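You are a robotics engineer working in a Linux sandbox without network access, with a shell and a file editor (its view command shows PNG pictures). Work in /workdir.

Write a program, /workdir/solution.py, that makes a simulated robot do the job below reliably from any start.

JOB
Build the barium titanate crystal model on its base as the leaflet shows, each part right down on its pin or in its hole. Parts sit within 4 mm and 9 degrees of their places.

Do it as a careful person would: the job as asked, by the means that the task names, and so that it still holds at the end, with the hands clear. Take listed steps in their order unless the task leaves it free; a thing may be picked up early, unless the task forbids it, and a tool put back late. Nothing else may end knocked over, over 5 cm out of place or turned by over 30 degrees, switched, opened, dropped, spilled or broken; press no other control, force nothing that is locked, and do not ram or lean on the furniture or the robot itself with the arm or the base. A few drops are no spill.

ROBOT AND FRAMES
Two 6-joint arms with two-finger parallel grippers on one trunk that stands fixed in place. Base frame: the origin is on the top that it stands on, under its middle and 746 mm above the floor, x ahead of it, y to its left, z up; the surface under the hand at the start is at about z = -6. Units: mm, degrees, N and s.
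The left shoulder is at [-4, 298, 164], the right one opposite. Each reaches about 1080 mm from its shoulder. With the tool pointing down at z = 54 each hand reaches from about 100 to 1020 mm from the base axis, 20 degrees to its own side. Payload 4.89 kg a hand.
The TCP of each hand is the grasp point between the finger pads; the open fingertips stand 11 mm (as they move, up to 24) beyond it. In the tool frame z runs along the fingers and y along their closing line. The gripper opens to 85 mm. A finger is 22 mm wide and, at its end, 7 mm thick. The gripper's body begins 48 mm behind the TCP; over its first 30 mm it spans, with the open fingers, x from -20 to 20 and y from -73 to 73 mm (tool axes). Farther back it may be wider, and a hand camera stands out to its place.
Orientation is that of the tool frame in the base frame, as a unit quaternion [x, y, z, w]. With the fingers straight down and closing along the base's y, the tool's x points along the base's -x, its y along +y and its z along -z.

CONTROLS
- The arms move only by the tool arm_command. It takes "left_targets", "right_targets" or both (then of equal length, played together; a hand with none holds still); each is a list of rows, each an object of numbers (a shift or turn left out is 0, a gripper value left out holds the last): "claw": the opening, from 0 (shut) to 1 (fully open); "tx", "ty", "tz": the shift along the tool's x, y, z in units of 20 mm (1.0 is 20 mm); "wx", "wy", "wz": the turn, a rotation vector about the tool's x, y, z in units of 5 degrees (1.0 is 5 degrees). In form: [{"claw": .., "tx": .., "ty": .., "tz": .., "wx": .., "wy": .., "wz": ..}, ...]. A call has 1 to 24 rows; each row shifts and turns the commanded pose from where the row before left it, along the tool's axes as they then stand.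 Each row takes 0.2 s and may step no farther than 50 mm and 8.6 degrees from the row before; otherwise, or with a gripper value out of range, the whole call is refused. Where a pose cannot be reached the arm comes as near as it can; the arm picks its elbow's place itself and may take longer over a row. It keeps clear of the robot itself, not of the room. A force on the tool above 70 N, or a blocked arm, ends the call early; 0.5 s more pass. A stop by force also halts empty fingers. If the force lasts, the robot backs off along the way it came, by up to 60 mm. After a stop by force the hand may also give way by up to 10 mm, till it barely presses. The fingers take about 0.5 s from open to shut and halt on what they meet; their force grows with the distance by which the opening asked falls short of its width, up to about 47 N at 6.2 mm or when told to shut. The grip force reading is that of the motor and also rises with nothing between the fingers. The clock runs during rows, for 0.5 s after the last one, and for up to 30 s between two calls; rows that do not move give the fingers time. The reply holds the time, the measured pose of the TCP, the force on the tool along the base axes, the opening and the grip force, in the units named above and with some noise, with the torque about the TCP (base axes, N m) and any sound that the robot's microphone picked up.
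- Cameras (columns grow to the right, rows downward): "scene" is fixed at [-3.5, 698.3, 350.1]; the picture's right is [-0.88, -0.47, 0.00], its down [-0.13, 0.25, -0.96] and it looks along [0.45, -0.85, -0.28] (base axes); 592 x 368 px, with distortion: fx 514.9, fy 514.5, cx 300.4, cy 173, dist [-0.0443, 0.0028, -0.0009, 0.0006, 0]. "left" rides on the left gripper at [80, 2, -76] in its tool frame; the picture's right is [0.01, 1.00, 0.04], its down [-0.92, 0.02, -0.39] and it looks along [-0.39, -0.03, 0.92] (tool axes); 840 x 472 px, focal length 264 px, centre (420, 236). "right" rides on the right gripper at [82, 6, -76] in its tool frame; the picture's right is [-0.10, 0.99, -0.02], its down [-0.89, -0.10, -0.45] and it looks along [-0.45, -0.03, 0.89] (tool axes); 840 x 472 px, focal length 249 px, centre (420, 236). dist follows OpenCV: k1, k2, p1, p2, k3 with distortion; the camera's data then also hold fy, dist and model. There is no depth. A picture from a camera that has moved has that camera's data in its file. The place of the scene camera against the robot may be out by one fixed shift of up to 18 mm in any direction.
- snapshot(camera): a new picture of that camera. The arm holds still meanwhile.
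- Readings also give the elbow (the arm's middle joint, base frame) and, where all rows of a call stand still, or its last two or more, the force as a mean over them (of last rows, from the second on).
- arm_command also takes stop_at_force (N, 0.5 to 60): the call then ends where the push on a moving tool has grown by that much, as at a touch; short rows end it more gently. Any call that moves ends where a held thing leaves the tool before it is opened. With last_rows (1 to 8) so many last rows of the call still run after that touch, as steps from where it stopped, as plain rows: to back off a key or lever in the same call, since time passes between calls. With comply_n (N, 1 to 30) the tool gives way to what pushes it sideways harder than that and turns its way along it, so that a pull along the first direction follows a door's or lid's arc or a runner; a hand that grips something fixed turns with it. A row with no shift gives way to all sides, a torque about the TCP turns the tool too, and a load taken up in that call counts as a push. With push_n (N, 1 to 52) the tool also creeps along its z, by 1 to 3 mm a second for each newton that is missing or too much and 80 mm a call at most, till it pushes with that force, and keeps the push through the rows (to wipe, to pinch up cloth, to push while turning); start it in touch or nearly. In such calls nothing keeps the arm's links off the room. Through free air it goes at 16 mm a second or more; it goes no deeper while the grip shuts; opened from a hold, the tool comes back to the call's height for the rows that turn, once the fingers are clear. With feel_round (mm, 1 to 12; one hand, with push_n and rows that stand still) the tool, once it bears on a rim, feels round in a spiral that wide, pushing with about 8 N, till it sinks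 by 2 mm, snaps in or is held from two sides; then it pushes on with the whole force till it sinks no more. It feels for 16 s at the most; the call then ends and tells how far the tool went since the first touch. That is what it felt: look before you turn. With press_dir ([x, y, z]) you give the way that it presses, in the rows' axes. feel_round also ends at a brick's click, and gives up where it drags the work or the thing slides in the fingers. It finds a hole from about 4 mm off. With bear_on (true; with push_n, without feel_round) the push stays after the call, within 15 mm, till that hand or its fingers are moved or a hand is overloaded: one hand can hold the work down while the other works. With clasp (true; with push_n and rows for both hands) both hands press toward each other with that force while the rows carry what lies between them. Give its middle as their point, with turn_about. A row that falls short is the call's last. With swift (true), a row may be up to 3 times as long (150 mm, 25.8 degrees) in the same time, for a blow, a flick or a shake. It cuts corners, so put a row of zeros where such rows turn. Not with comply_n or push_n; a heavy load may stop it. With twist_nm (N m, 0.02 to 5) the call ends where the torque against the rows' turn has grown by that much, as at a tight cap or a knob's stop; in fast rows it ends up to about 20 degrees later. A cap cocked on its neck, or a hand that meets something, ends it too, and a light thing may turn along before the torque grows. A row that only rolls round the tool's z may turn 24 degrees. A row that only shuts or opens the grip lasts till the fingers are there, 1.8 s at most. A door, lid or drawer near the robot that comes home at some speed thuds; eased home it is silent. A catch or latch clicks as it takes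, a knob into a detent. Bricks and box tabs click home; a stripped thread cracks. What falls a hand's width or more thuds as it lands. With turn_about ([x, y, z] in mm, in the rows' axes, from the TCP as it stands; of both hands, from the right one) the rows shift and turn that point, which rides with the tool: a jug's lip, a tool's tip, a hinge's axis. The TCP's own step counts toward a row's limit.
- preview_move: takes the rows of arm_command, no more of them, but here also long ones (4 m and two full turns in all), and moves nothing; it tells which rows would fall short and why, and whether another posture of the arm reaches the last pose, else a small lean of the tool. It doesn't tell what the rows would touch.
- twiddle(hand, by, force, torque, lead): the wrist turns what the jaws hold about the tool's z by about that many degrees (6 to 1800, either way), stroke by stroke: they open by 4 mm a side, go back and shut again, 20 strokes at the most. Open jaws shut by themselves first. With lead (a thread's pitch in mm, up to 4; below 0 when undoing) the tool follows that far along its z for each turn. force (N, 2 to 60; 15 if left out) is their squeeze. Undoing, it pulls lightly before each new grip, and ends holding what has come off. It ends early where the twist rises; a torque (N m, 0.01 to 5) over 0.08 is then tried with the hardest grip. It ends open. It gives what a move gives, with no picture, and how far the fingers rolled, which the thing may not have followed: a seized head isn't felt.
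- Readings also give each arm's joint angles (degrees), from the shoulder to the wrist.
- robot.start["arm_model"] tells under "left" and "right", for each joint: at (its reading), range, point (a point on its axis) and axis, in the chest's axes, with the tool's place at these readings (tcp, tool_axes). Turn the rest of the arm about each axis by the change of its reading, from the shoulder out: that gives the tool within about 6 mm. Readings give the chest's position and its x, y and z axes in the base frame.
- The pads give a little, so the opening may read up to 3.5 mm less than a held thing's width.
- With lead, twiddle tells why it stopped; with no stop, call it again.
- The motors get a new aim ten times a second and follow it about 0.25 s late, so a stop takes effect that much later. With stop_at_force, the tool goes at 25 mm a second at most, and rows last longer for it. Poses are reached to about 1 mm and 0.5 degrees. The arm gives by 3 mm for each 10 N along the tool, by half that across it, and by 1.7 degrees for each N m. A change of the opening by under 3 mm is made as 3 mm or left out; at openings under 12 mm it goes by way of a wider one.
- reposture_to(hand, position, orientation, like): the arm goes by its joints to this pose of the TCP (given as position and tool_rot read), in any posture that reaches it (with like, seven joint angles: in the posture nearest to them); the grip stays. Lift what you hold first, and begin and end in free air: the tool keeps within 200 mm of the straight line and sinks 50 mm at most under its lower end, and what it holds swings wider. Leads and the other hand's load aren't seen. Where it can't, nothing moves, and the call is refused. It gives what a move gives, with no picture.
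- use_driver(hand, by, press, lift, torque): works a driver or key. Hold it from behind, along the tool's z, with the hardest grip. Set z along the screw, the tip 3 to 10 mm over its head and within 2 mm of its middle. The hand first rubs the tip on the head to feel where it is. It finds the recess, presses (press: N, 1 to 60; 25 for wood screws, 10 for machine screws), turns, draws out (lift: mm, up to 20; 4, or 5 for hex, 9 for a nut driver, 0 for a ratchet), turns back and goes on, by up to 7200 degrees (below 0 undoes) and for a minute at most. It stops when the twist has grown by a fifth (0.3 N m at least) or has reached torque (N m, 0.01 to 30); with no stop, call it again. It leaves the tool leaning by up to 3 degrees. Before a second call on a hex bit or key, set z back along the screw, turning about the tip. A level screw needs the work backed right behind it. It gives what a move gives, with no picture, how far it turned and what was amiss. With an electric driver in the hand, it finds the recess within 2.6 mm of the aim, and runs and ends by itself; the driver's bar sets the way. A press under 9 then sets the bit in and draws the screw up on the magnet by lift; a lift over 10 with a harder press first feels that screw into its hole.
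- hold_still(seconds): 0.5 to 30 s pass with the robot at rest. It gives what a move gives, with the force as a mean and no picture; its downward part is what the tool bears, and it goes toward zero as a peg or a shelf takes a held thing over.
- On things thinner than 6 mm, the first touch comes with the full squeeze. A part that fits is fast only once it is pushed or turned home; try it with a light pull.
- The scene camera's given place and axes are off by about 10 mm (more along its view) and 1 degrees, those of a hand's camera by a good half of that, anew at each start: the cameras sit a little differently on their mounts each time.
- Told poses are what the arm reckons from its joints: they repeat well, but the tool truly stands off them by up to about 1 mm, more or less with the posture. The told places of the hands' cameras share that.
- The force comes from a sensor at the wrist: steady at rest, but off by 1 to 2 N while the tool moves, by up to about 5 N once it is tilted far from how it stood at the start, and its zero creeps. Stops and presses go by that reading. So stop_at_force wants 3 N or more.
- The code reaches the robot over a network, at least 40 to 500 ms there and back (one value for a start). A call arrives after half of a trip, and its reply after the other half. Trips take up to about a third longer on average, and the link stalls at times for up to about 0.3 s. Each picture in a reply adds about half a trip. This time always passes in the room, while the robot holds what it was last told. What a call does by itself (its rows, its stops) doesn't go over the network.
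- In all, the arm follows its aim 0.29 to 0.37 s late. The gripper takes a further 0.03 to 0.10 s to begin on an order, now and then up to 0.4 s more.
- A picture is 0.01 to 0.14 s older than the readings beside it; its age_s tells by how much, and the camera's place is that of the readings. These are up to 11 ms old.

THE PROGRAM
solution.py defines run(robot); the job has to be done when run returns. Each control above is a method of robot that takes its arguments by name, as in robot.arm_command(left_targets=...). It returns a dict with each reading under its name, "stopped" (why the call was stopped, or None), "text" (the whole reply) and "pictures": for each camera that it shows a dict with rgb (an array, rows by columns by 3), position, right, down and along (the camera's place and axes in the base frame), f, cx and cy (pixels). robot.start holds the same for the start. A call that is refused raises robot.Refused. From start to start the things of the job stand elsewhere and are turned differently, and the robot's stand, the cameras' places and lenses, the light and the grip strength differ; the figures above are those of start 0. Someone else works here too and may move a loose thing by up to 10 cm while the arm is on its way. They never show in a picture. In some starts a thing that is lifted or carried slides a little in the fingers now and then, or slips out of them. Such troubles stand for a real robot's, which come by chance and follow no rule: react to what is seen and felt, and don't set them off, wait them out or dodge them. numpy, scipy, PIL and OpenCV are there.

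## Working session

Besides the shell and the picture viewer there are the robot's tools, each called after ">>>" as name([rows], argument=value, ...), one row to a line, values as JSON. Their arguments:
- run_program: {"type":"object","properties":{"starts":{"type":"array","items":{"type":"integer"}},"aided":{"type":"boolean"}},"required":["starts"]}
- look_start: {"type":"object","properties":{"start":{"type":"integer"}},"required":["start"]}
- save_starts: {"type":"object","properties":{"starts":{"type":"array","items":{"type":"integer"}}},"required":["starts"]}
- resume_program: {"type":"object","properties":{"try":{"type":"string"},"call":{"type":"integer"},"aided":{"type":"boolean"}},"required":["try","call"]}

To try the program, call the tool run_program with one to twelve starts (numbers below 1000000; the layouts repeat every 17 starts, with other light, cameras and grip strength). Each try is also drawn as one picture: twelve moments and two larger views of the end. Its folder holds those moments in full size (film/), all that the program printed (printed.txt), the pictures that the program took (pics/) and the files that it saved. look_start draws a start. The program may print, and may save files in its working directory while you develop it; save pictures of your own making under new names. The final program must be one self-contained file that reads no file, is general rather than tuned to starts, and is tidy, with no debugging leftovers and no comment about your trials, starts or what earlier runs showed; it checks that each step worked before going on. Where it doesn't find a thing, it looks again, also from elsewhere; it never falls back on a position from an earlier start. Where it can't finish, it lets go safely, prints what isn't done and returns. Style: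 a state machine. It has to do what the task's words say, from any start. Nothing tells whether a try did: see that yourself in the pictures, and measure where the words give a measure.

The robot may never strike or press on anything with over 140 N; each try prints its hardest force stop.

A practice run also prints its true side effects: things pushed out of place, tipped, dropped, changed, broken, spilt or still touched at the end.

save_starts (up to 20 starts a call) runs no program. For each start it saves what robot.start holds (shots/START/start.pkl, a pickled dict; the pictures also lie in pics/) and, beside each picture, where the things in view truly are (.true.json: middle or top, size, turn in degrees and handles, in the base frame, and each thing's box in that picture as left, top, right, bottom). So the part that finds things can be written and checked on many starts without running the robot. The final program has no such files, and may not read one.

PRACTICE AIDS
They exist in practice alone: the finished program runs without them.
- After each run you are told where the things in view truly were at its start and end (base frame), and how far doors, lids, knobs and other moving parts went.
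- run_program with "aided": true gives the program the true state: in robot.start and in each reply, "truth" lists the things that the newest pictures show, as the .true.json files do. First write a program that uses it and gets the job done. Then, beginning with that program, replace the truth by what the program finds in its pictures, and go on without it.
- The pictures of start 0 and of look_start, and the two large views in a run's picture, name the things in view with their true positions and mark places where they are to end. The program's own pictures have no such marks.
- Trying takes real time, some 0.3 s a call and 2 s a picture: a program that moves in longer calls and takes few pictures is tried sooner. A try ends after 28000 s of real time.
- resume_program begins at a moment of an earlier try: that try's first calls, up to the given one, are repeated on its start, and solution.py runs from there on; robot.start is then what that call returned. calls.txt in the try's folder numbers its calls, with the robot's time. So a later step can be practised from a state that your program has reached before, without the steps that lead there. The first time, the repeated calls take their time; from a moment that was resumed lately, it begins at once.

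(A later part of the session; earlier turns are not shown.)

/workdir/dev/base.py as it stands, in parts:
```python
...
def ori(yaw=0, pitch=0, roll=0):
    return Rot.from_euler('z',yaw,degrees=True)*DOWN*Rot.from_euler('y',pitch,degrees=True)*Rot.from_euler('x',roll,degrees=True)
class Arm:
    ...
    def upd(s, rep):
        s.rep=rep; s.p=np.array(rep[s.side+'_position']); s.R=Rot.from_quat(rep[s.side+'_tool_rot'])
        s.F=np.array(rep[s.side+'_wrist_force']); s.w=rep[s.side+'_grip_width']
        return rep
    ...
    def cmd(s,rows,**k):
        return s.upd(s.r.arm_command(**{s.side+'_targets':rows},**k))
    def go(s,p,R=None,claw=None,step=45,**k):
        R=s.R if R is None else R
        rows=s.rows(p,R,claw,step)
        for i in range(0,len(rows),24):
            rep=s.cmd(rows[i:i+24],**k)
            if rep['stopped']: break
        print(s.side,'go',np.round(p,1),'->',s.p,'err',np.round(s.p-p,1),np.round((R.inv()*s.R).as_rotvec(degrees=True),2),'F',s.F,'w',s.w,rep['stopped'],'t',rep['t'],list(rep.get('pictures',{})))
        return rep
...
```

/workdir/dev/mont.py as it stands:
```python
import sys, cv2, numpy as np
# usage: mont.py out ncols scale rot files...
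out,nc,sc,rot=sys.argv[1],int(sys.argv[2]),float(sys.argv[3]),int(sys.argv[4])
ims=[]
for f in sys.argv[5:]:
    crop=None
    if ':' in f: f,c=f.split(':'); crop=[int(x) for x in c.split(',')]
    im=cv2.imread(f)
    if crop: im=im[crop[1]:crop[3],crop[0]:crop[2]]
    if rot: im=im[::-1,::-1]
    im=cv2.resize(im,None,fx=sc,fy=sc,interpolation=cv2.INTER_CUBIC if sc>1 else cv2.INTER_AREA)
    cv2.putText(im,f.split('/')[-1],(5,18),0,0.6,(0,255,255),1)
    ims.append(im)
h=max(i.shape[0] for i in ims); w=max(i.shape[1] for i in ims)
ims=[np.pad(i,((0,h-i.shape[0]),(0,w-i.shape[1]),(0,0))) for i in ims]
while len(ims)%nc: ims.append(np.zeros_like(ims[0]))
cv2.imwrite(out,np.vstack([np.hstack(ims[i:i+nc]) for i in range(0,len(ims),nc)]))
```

View /workdir/tmp/a.png

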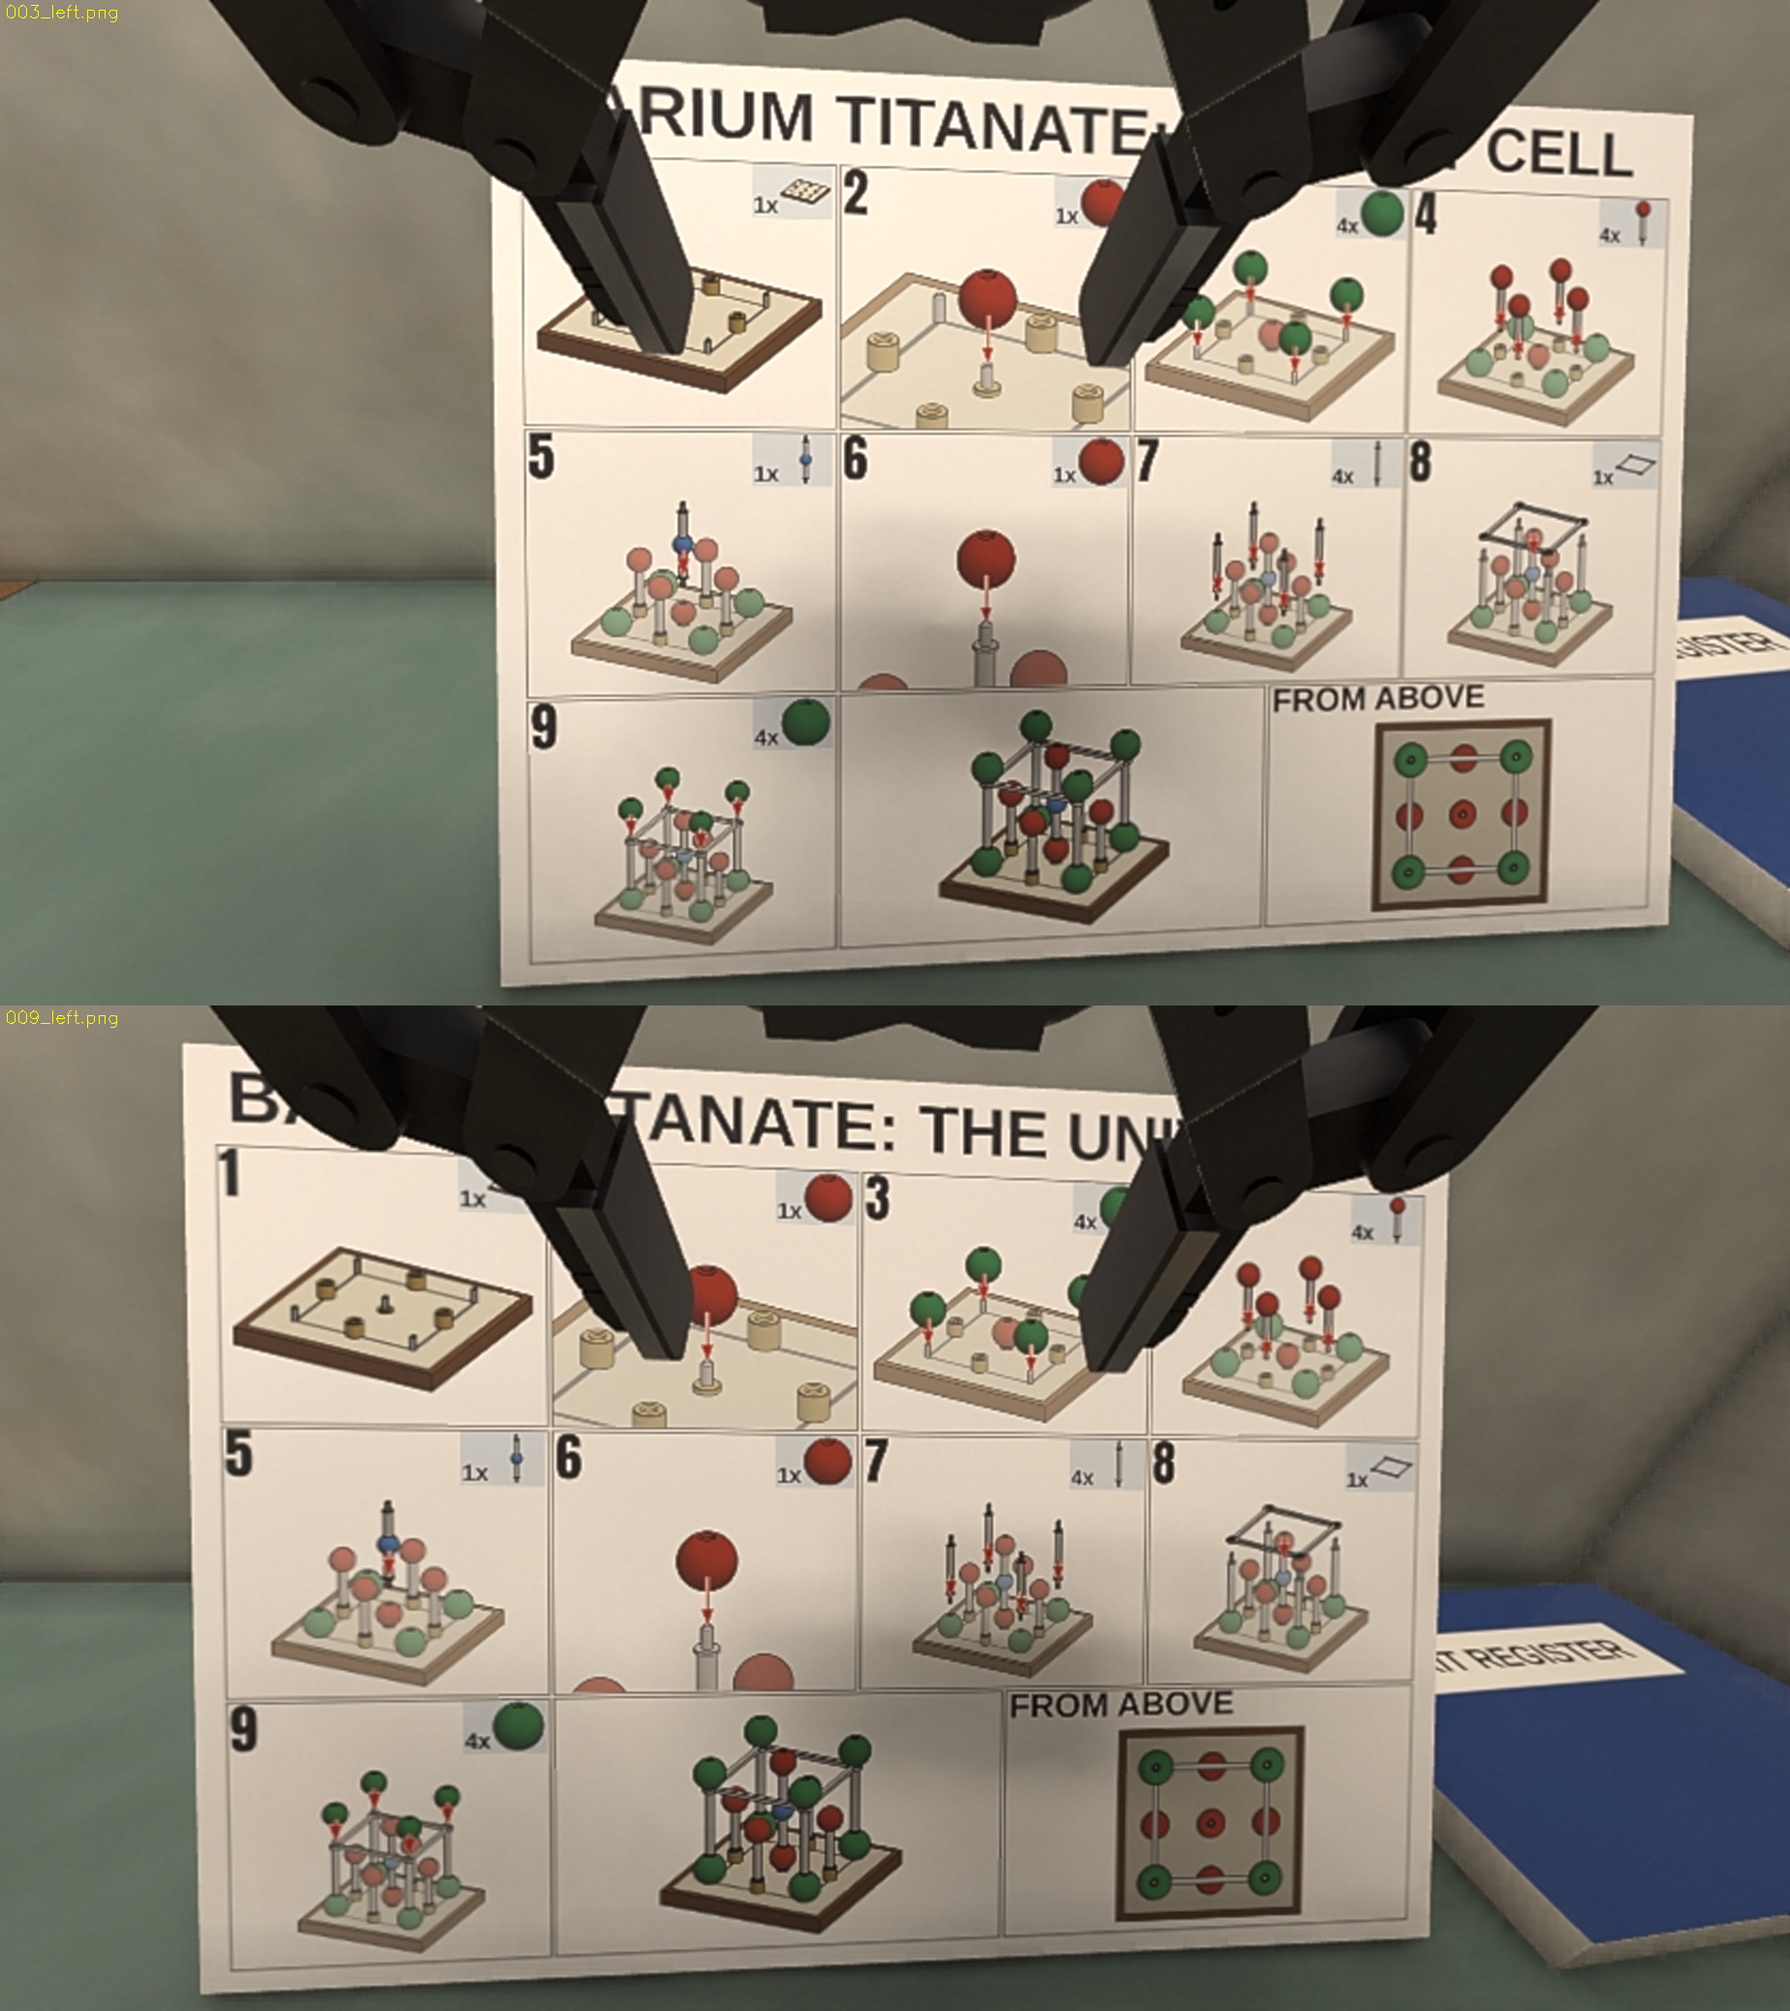

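View /workdir/tmp/b.png

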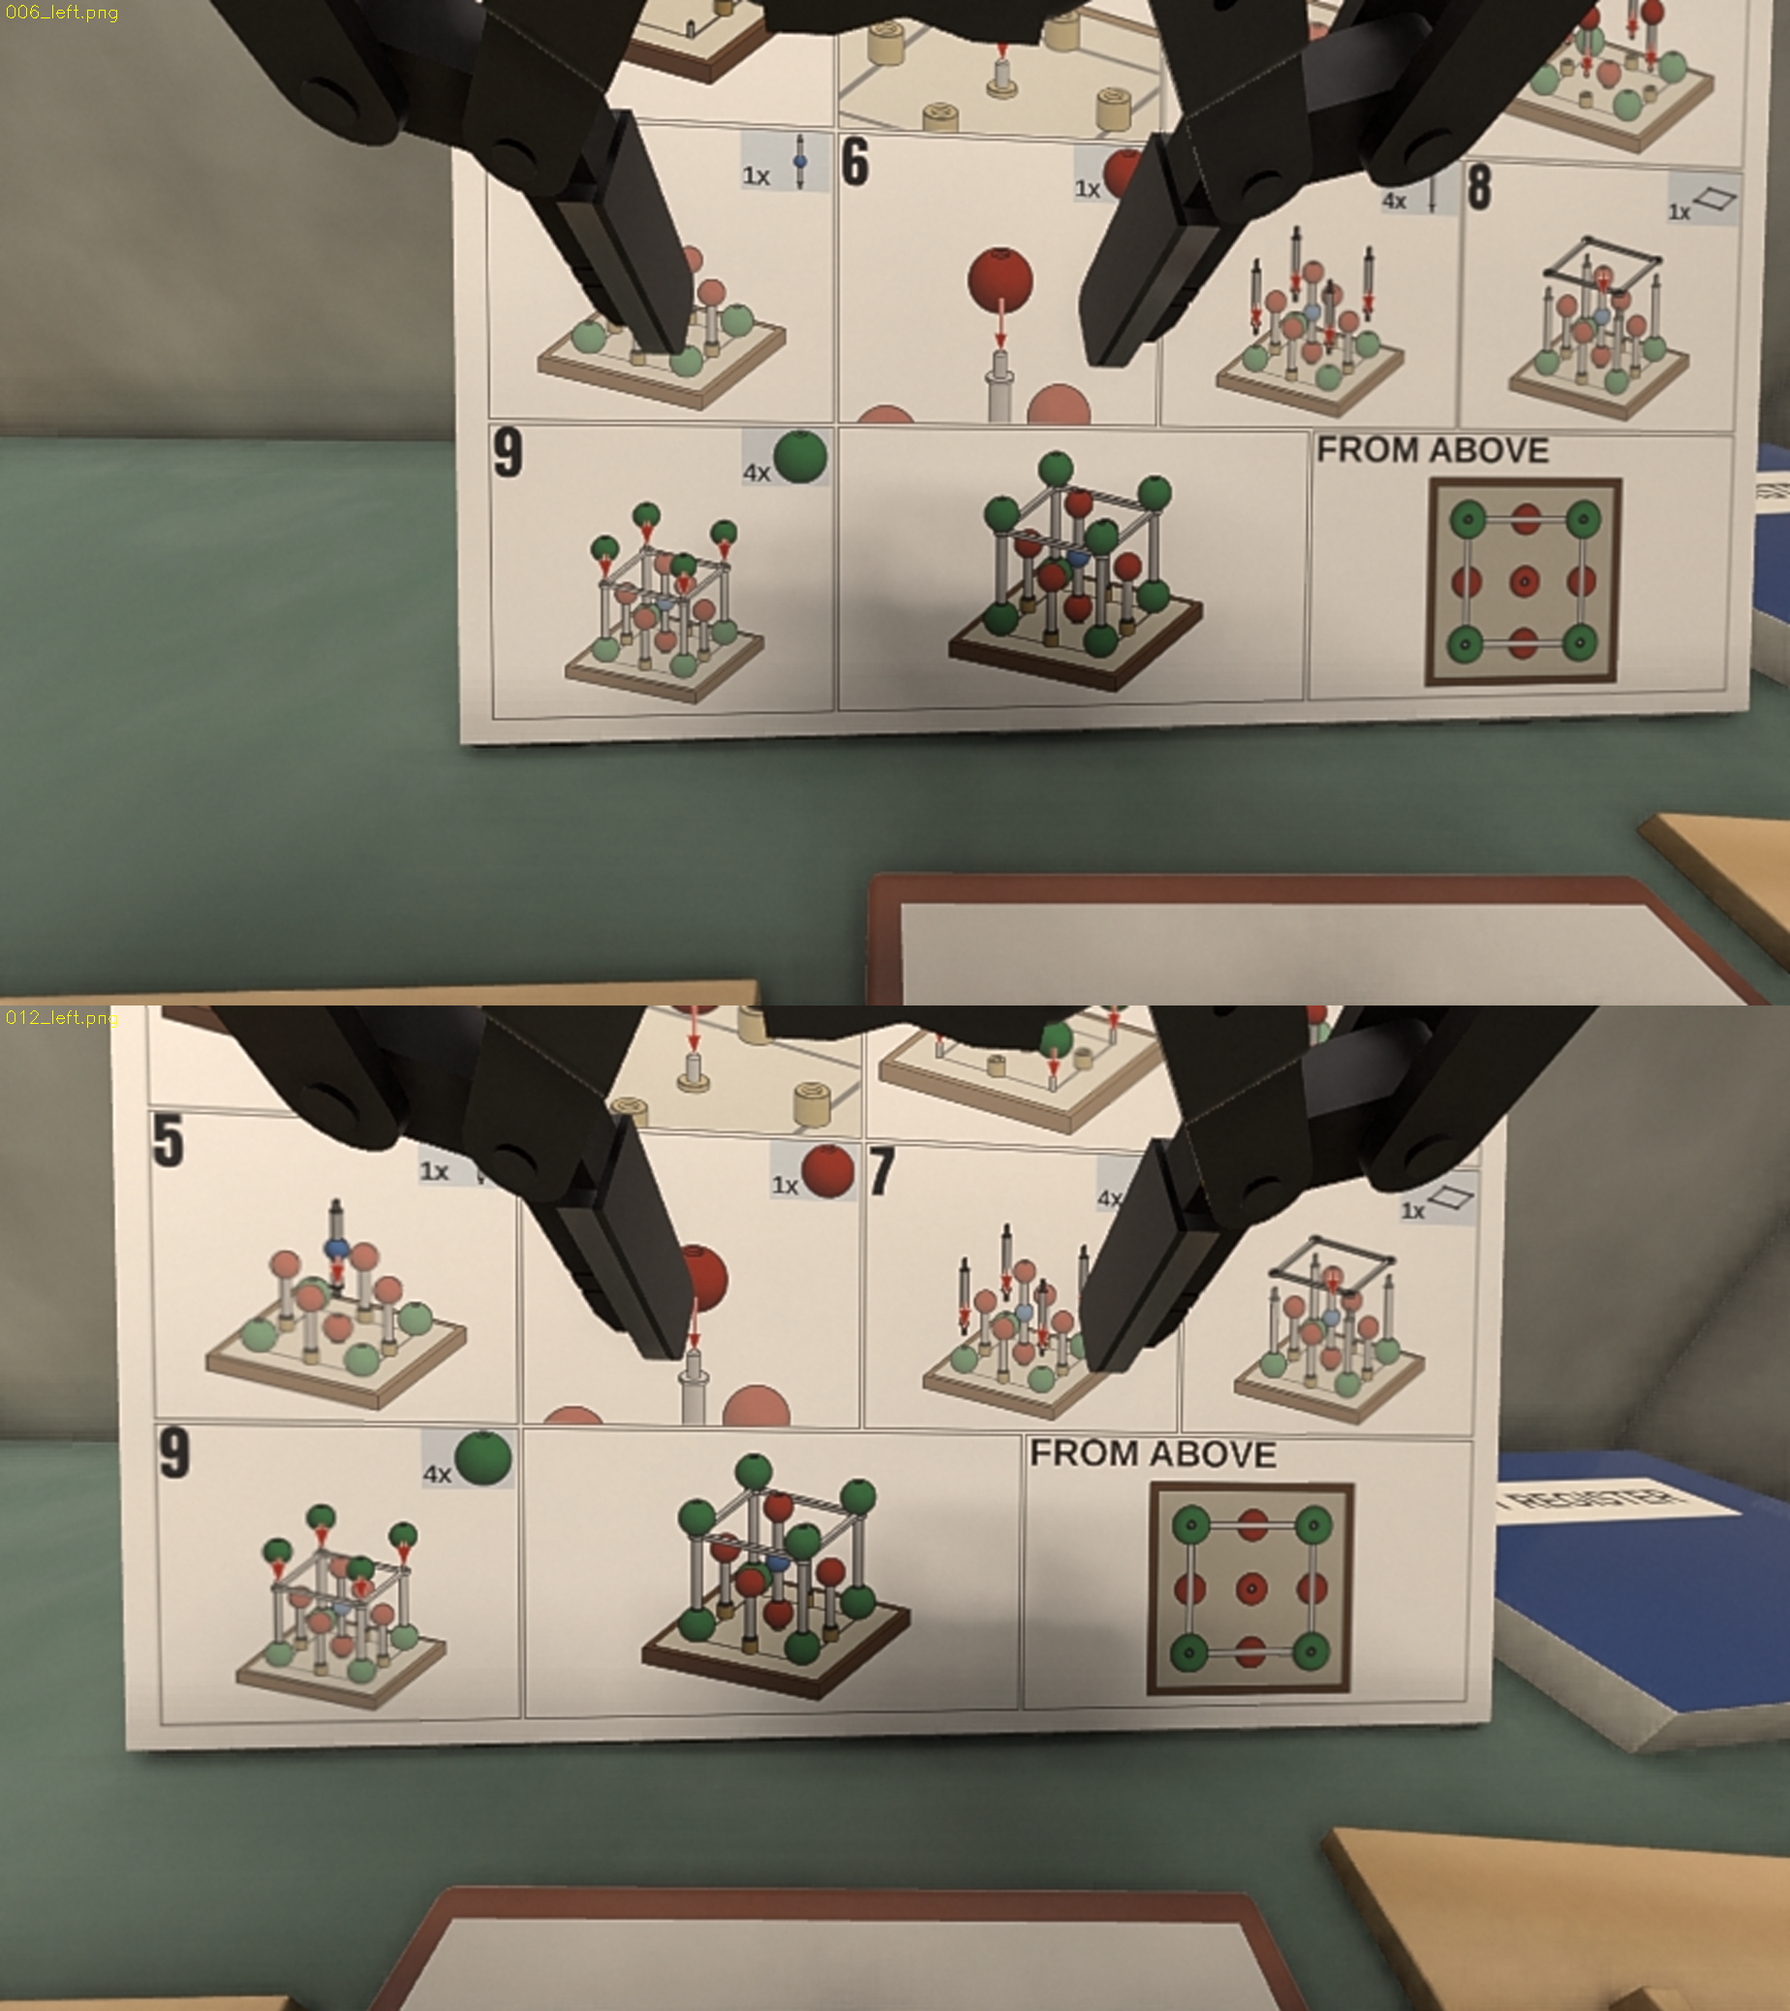

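View /workdir/tmp/c.png

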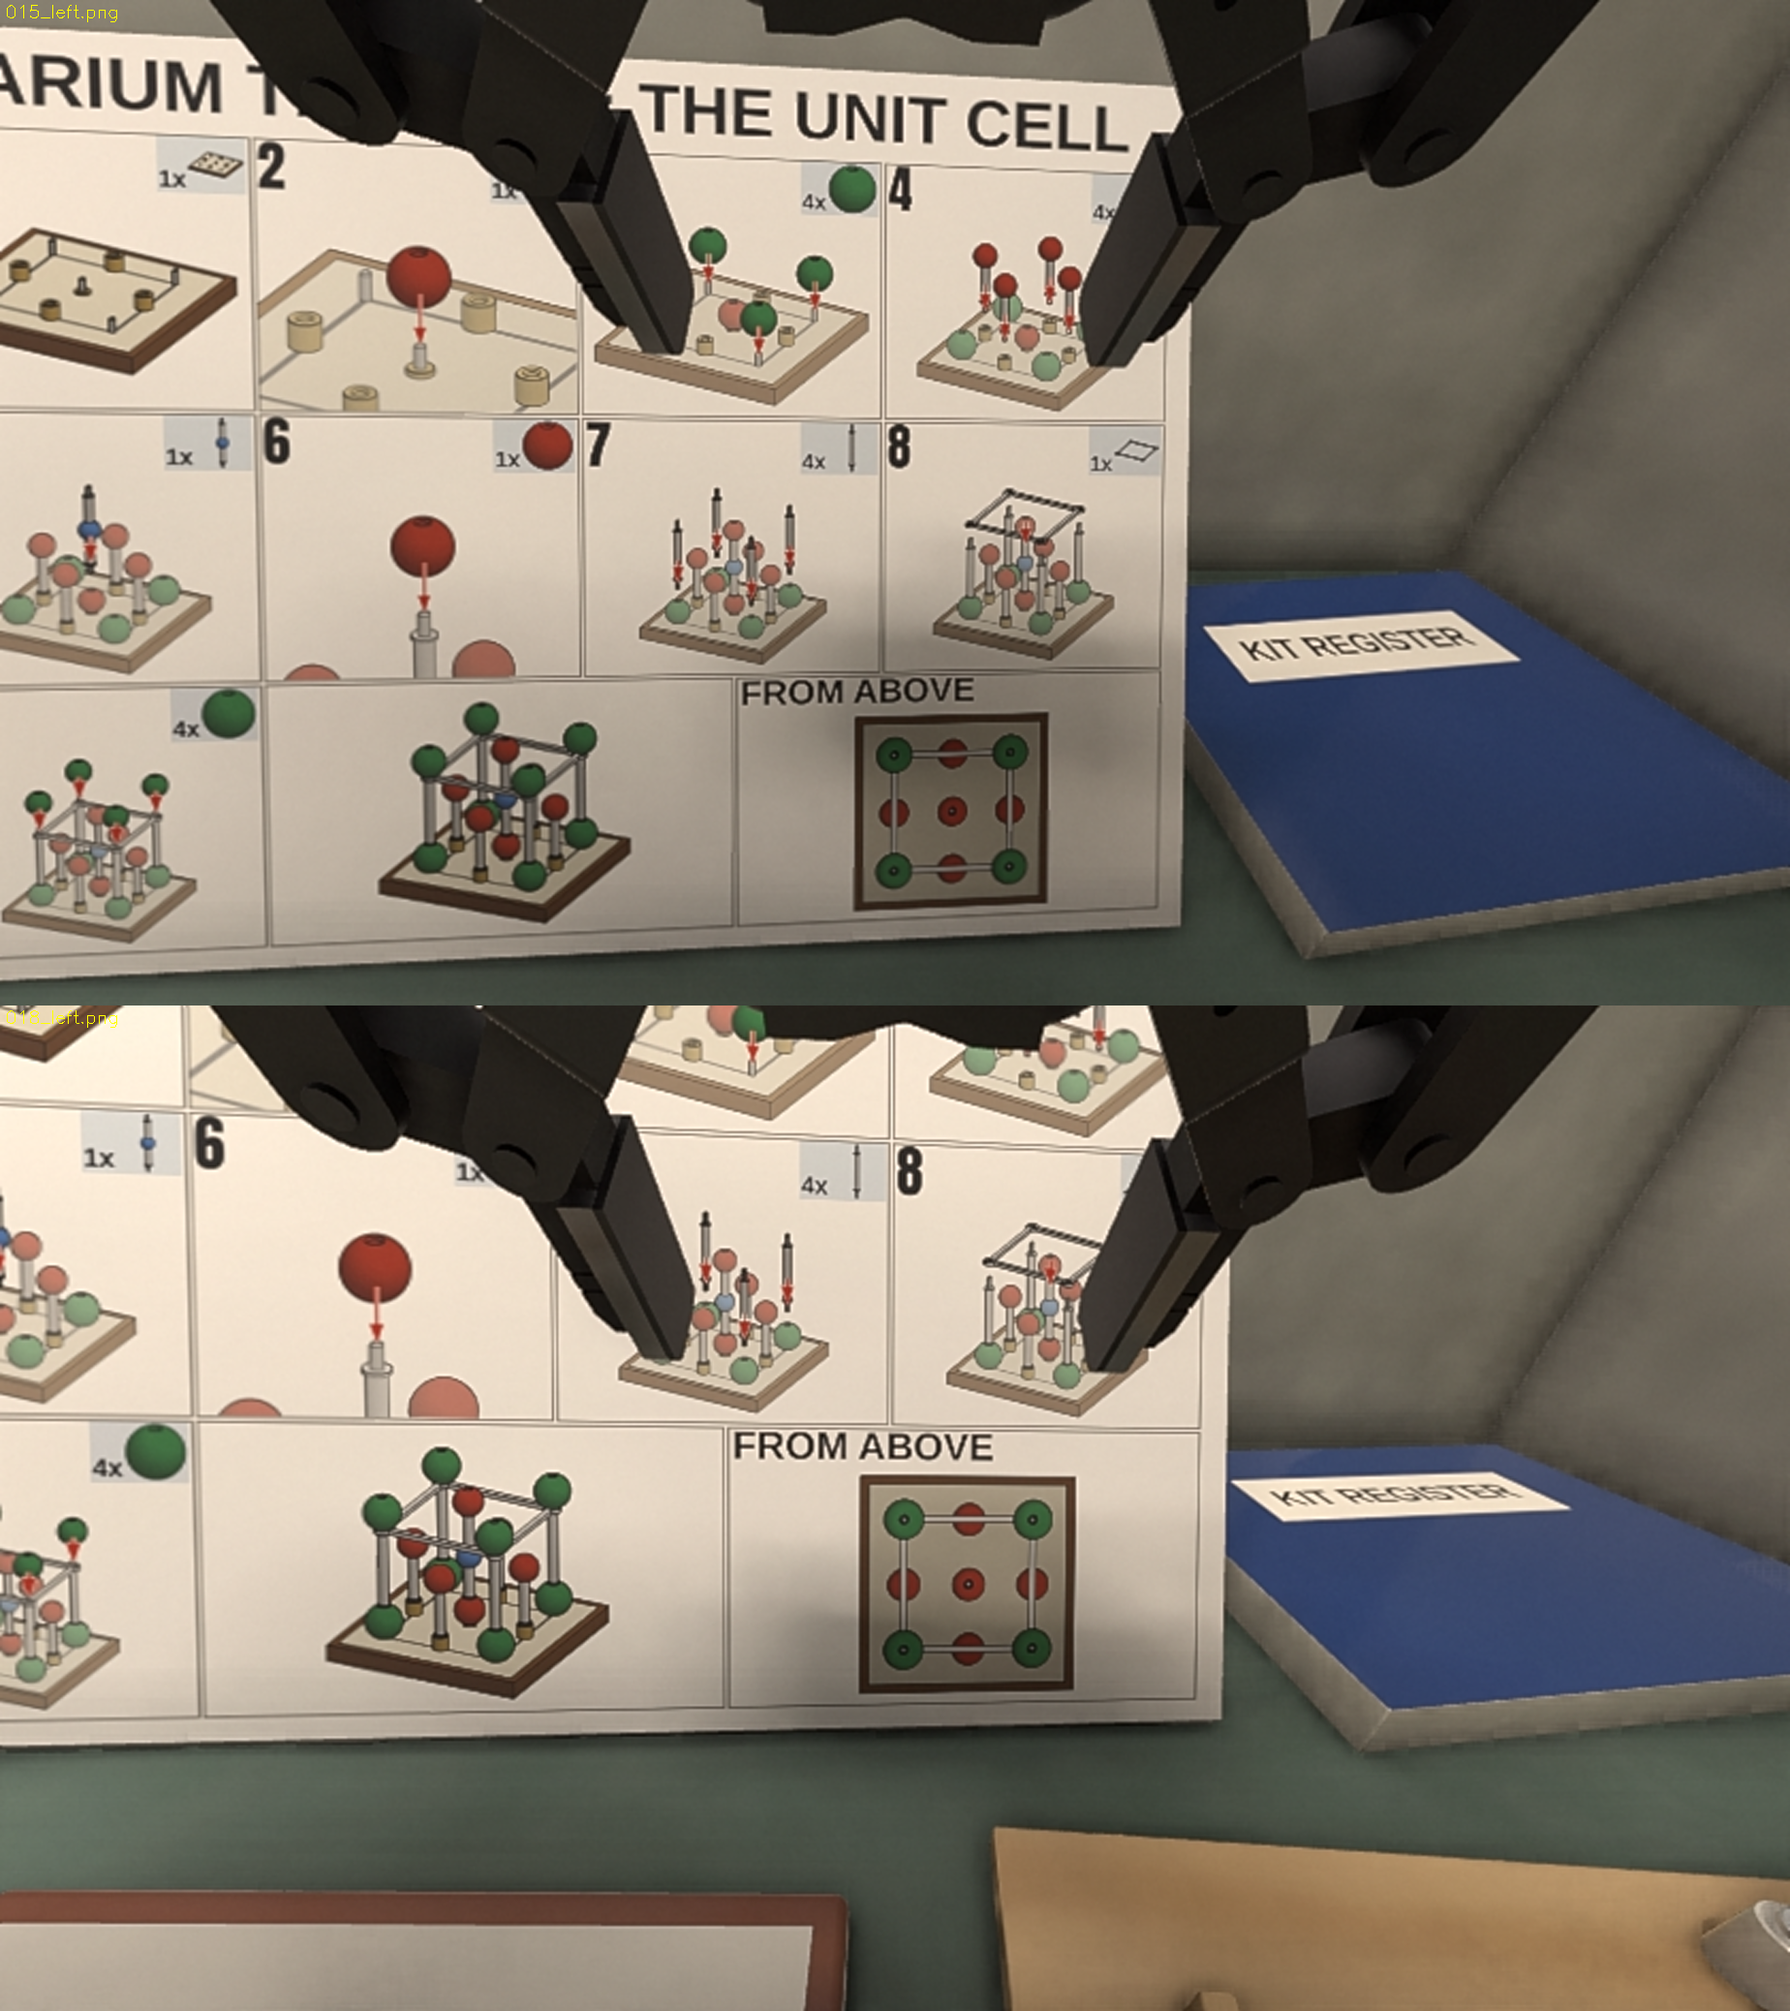

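```bash
cd /workdir && P=runs/002_start0/pics; python3 dev/mont.py tmp/a.png 2 2 1 $P/021_left.png:200,0,660,330 $P/024_left.png:200,0,660,330 $P/026_left.png:200,0,660,330 $P/030_left.png:200,0,660,330;  python3 dev/mont.py tmp/b.png 2 2 1 $P/035_left.png:200,0,660,380 $P/037_right.png:250,0,710,380 $P/040_right.png:200,0,660,380 $P/044_right.png:200,40,660,420
```

```text
(no output)
```

View /workdir/tmp/a.png

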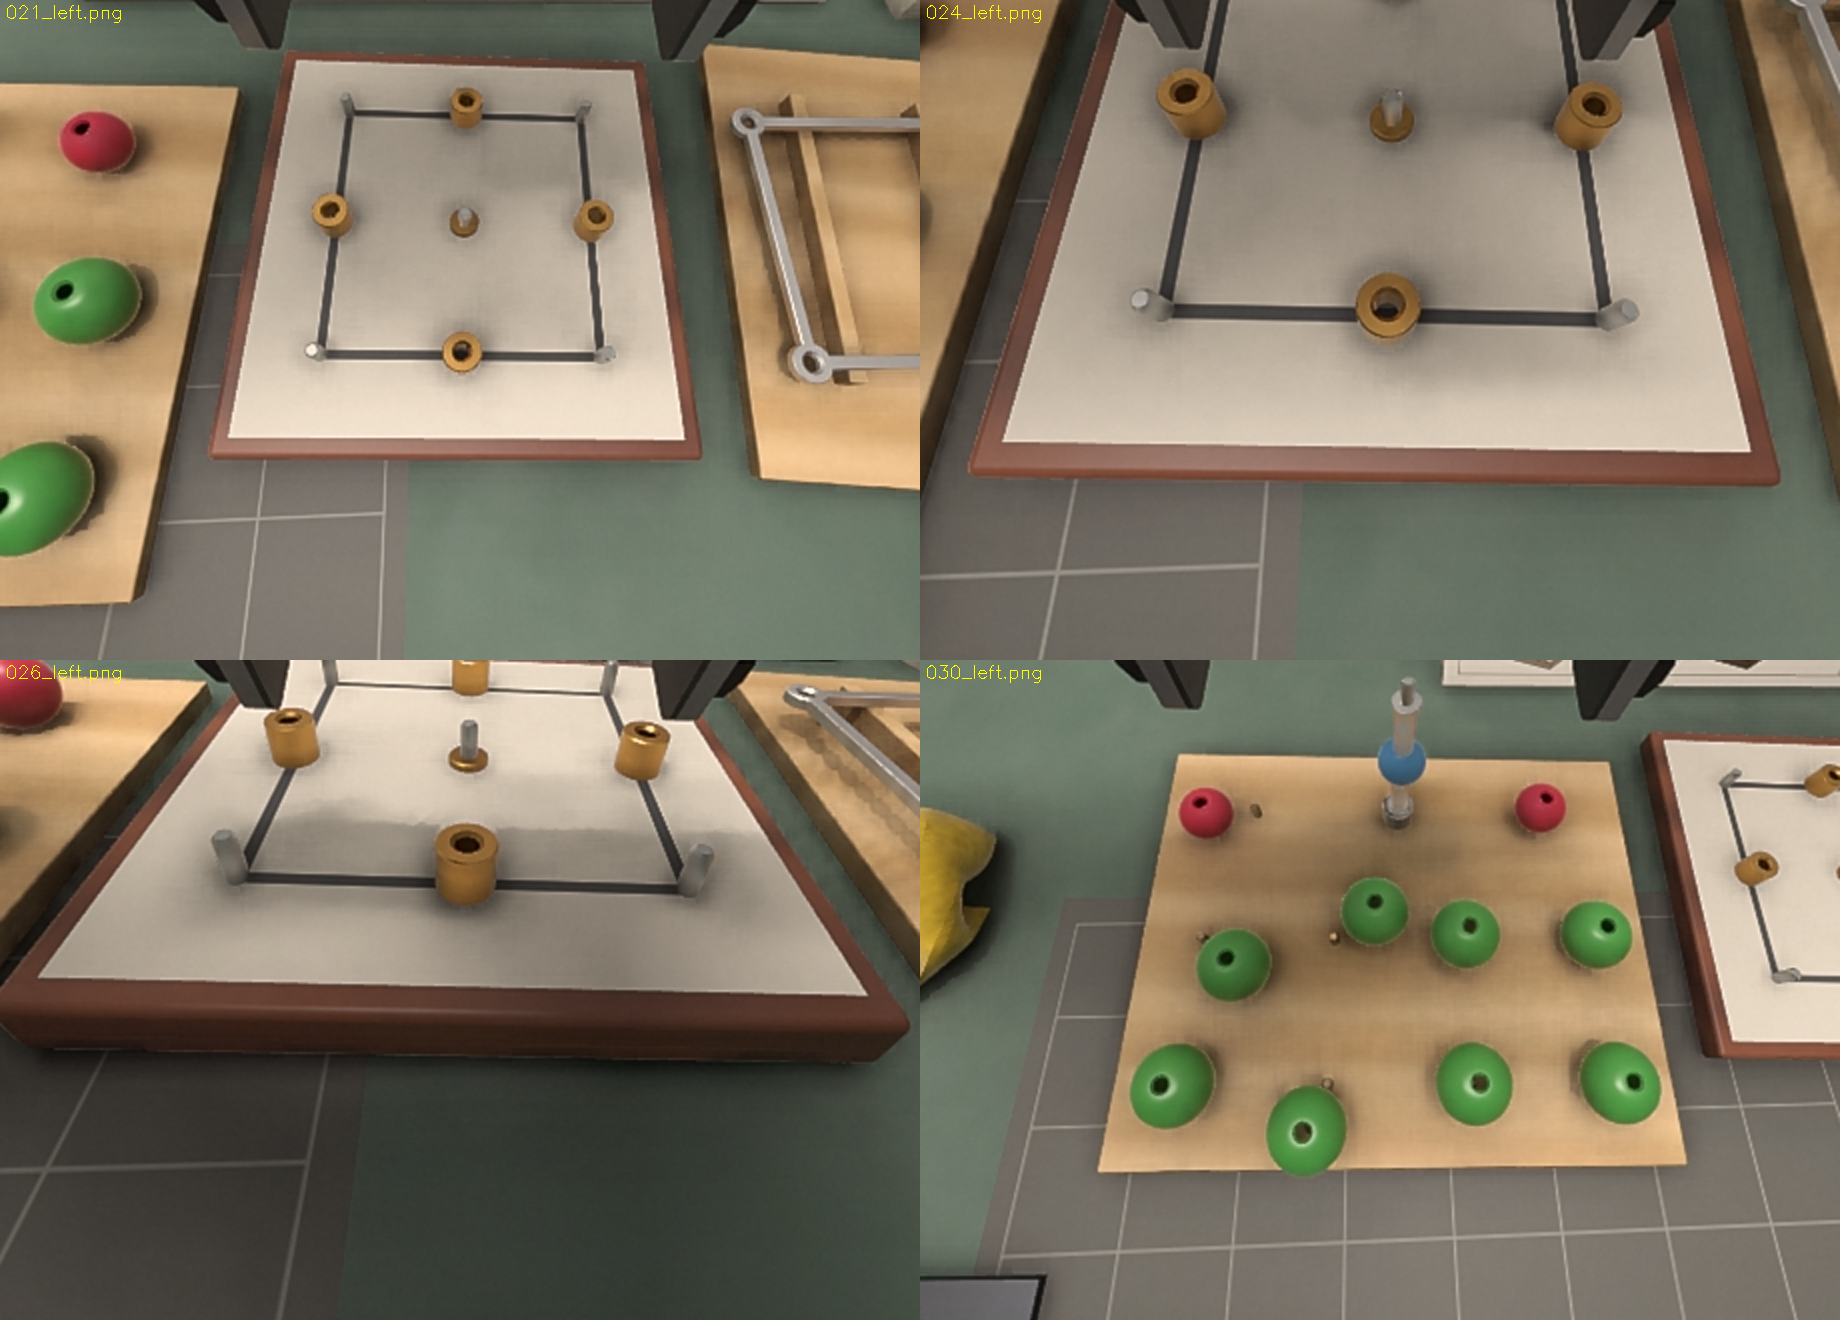

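View /workdir/tmp/b.png

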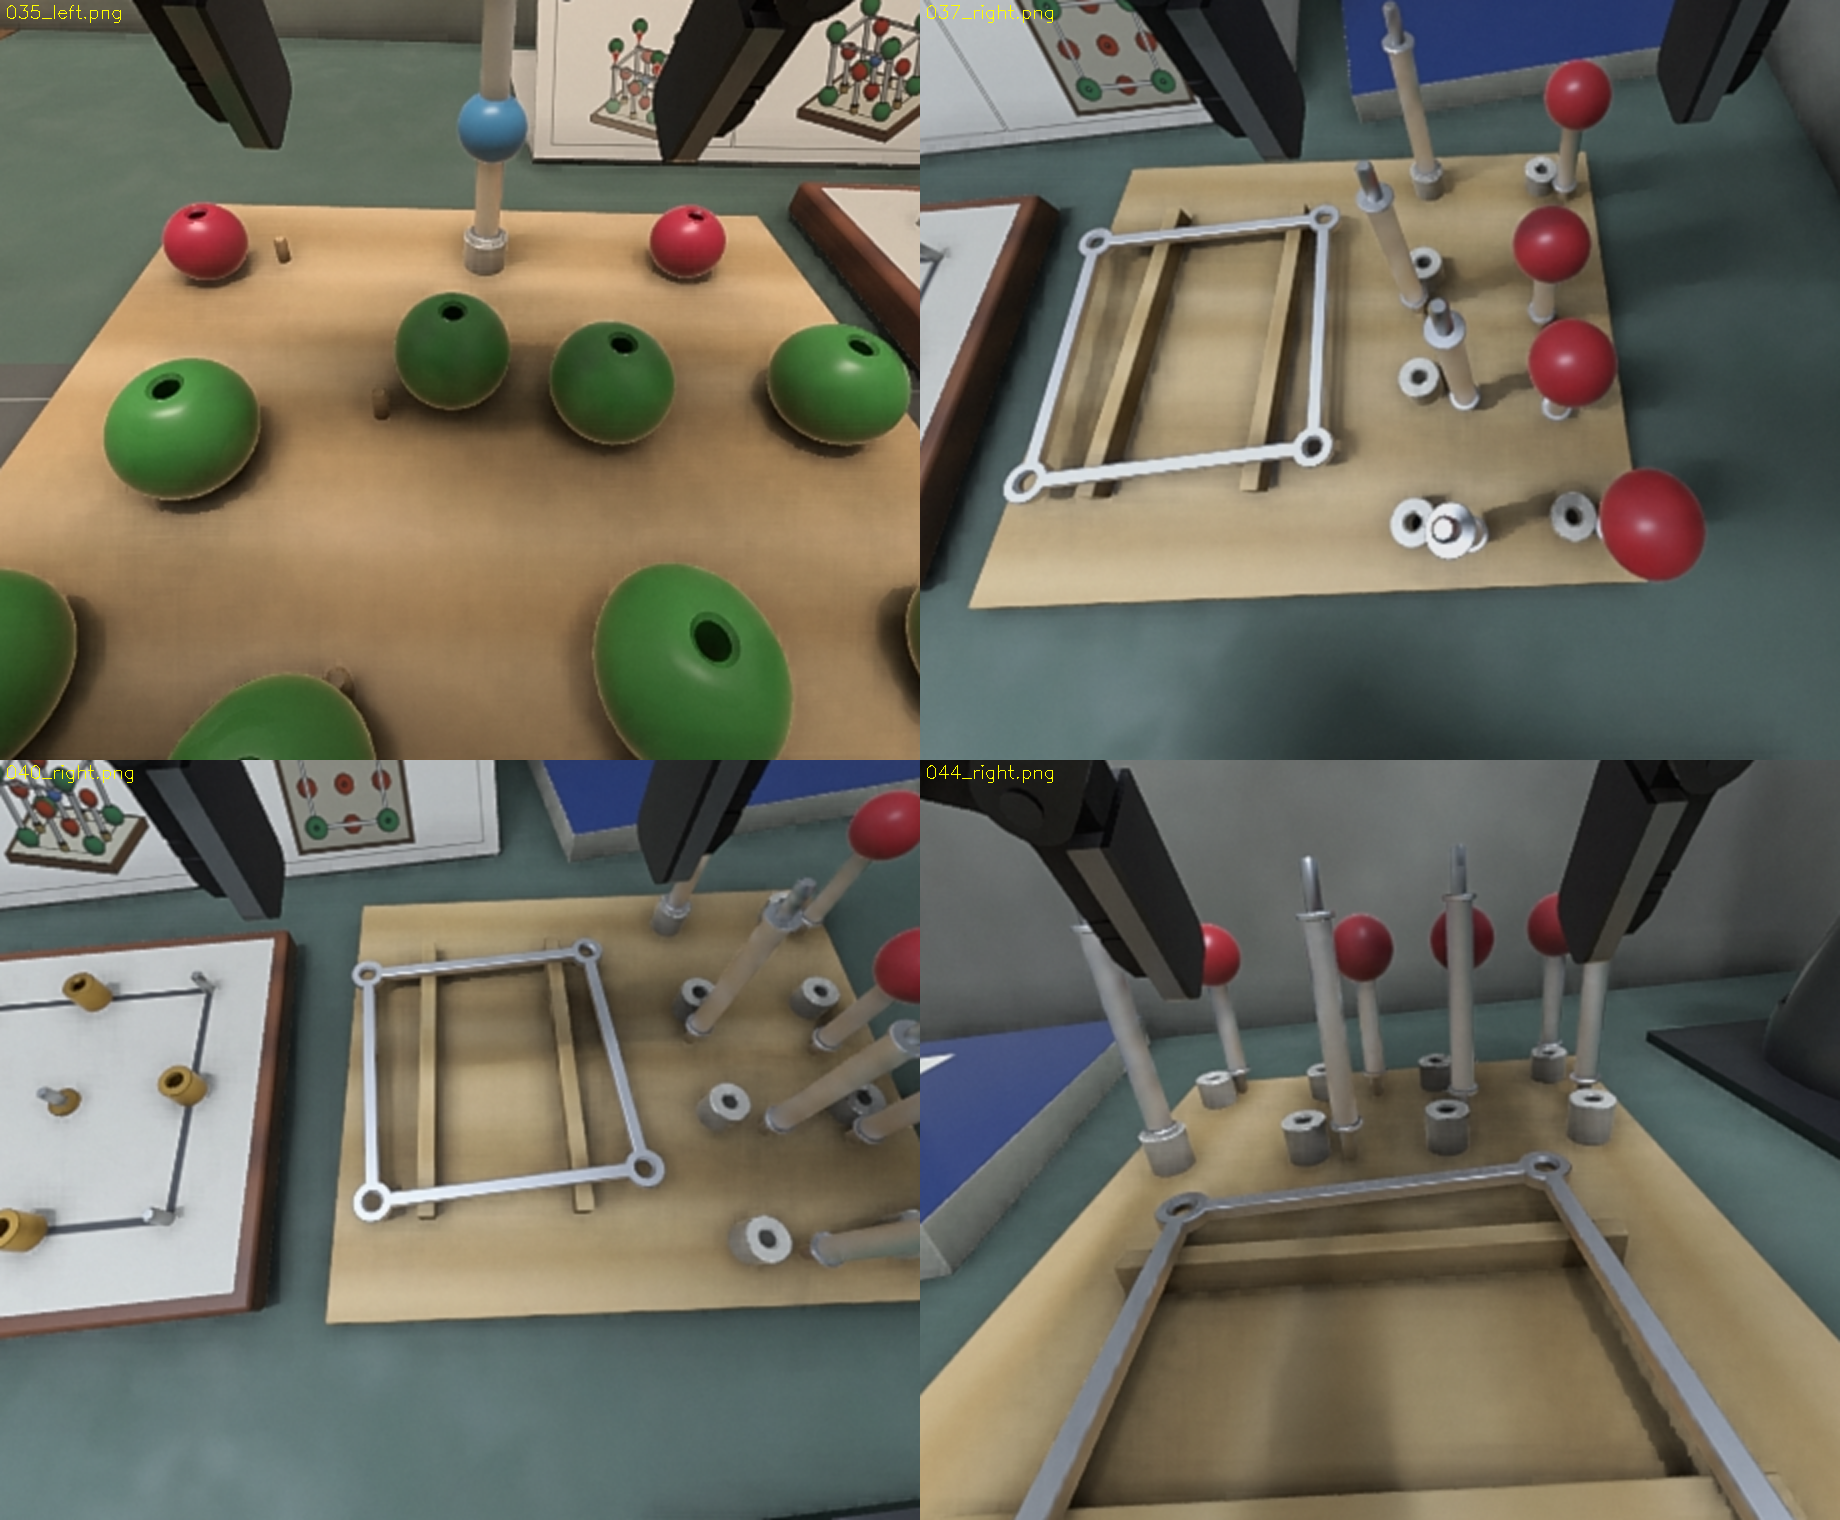

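```bash
cd /workdir
cat dev/base.py > solution.py; cat >> solution.py <<'EOF'
import json,time
def run(robot):
    L=Arm(robot,'left'); R=Arm(robot,'right')
    log=[]
    t0=time.time()
    def snap(A,tag):
        A.cmd([{}])
        rep=A.snap(); p=rep['pictures'][A.side]
        log.append(dict(side=A.side,tag=tag,p=A.p,q=A.R.as_quat(),w=A.w,j=A.rep[A.side+'_joint angles'],pic=p))
    L.go([560,-16,330])
    L.go([344,-85,200],ori(0))
    for i in range(3):
        L.cmd([{}]); print('zero',L.p,L.R.as_quat().round(4),L.F,L.rep['t'])
    L.upd(robot.hold_still(seconds=1)); print('hold',L.p,L.F)
    for d in (0.2,0.2,0.2,-0.2,0.5,0.5,-0.5,1,1,-1,3,3,-3,10,10,-10,-10,30,-30):
        p=L.p.copy(); L.cmd([{'tx':d/20}]); print('tx',d,(L.p-p).round(1),L.R.as_quat().round(4),L.F,L.rep['t'])
    for d in (10,10,-10,-10,30,-30):
        p=L.p.copy(); L.cmd([{'tz':d/20},{},{}]); print('tz',d,(L.p-p).round(1),L.R.as_quat().round(4),L.F,L.rep['t'])
    for d in (10,10,-10,-10,30,-30):
        p=L.p.copy(); L.cmd([{'tz':d/200}]*10,stop_at_force=5); print('tzs',d,(L.p-p).round(1),L.R.as_quat().round(4),L.F,L.rep['t'])
    c=np.array([344,-85,15.])
    for A,yaws,home in ((L,(0,-50,-100,-150,-60,30,80),[320,200,260]),(R,(0,50,100,150,60,-30,-80),[330,-380,260])):
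        for yaw in yaws:
            for pitch,h in ((0,110),(-20,70)) if yaw in (0,-100,100,80,-80) else ((12,120),):
                Rr=ori(yaw,pitch)
                f=Rot.from_euler('z',yaw,degrees=True).apply([1,0,0])
                A.go(c+f*(45 if pitch==0 else 30 if pitch<0 else 55)+[0,0,h],Rr); snap(A,'base')
        A.go([344,-85,220],ori(0)); snap(A,'base')
        A.go(home,ori(0)); snap(A,'tray')
        for cl in (0.6,0.4,0.15,0):
            A.cmd([{'claw':cl},{}]); print(cl,A.w,A.rep[A.side+'_grip_force'],A.rep['t']); 
            if A is L: snap(A,'claw')
        A.cmd([{'claw':1},{}])
    pickle.dump(log,open('log.pkl','wb'))
    print('real',time.time()-t0)
EOF
```

```text
(no output)
```

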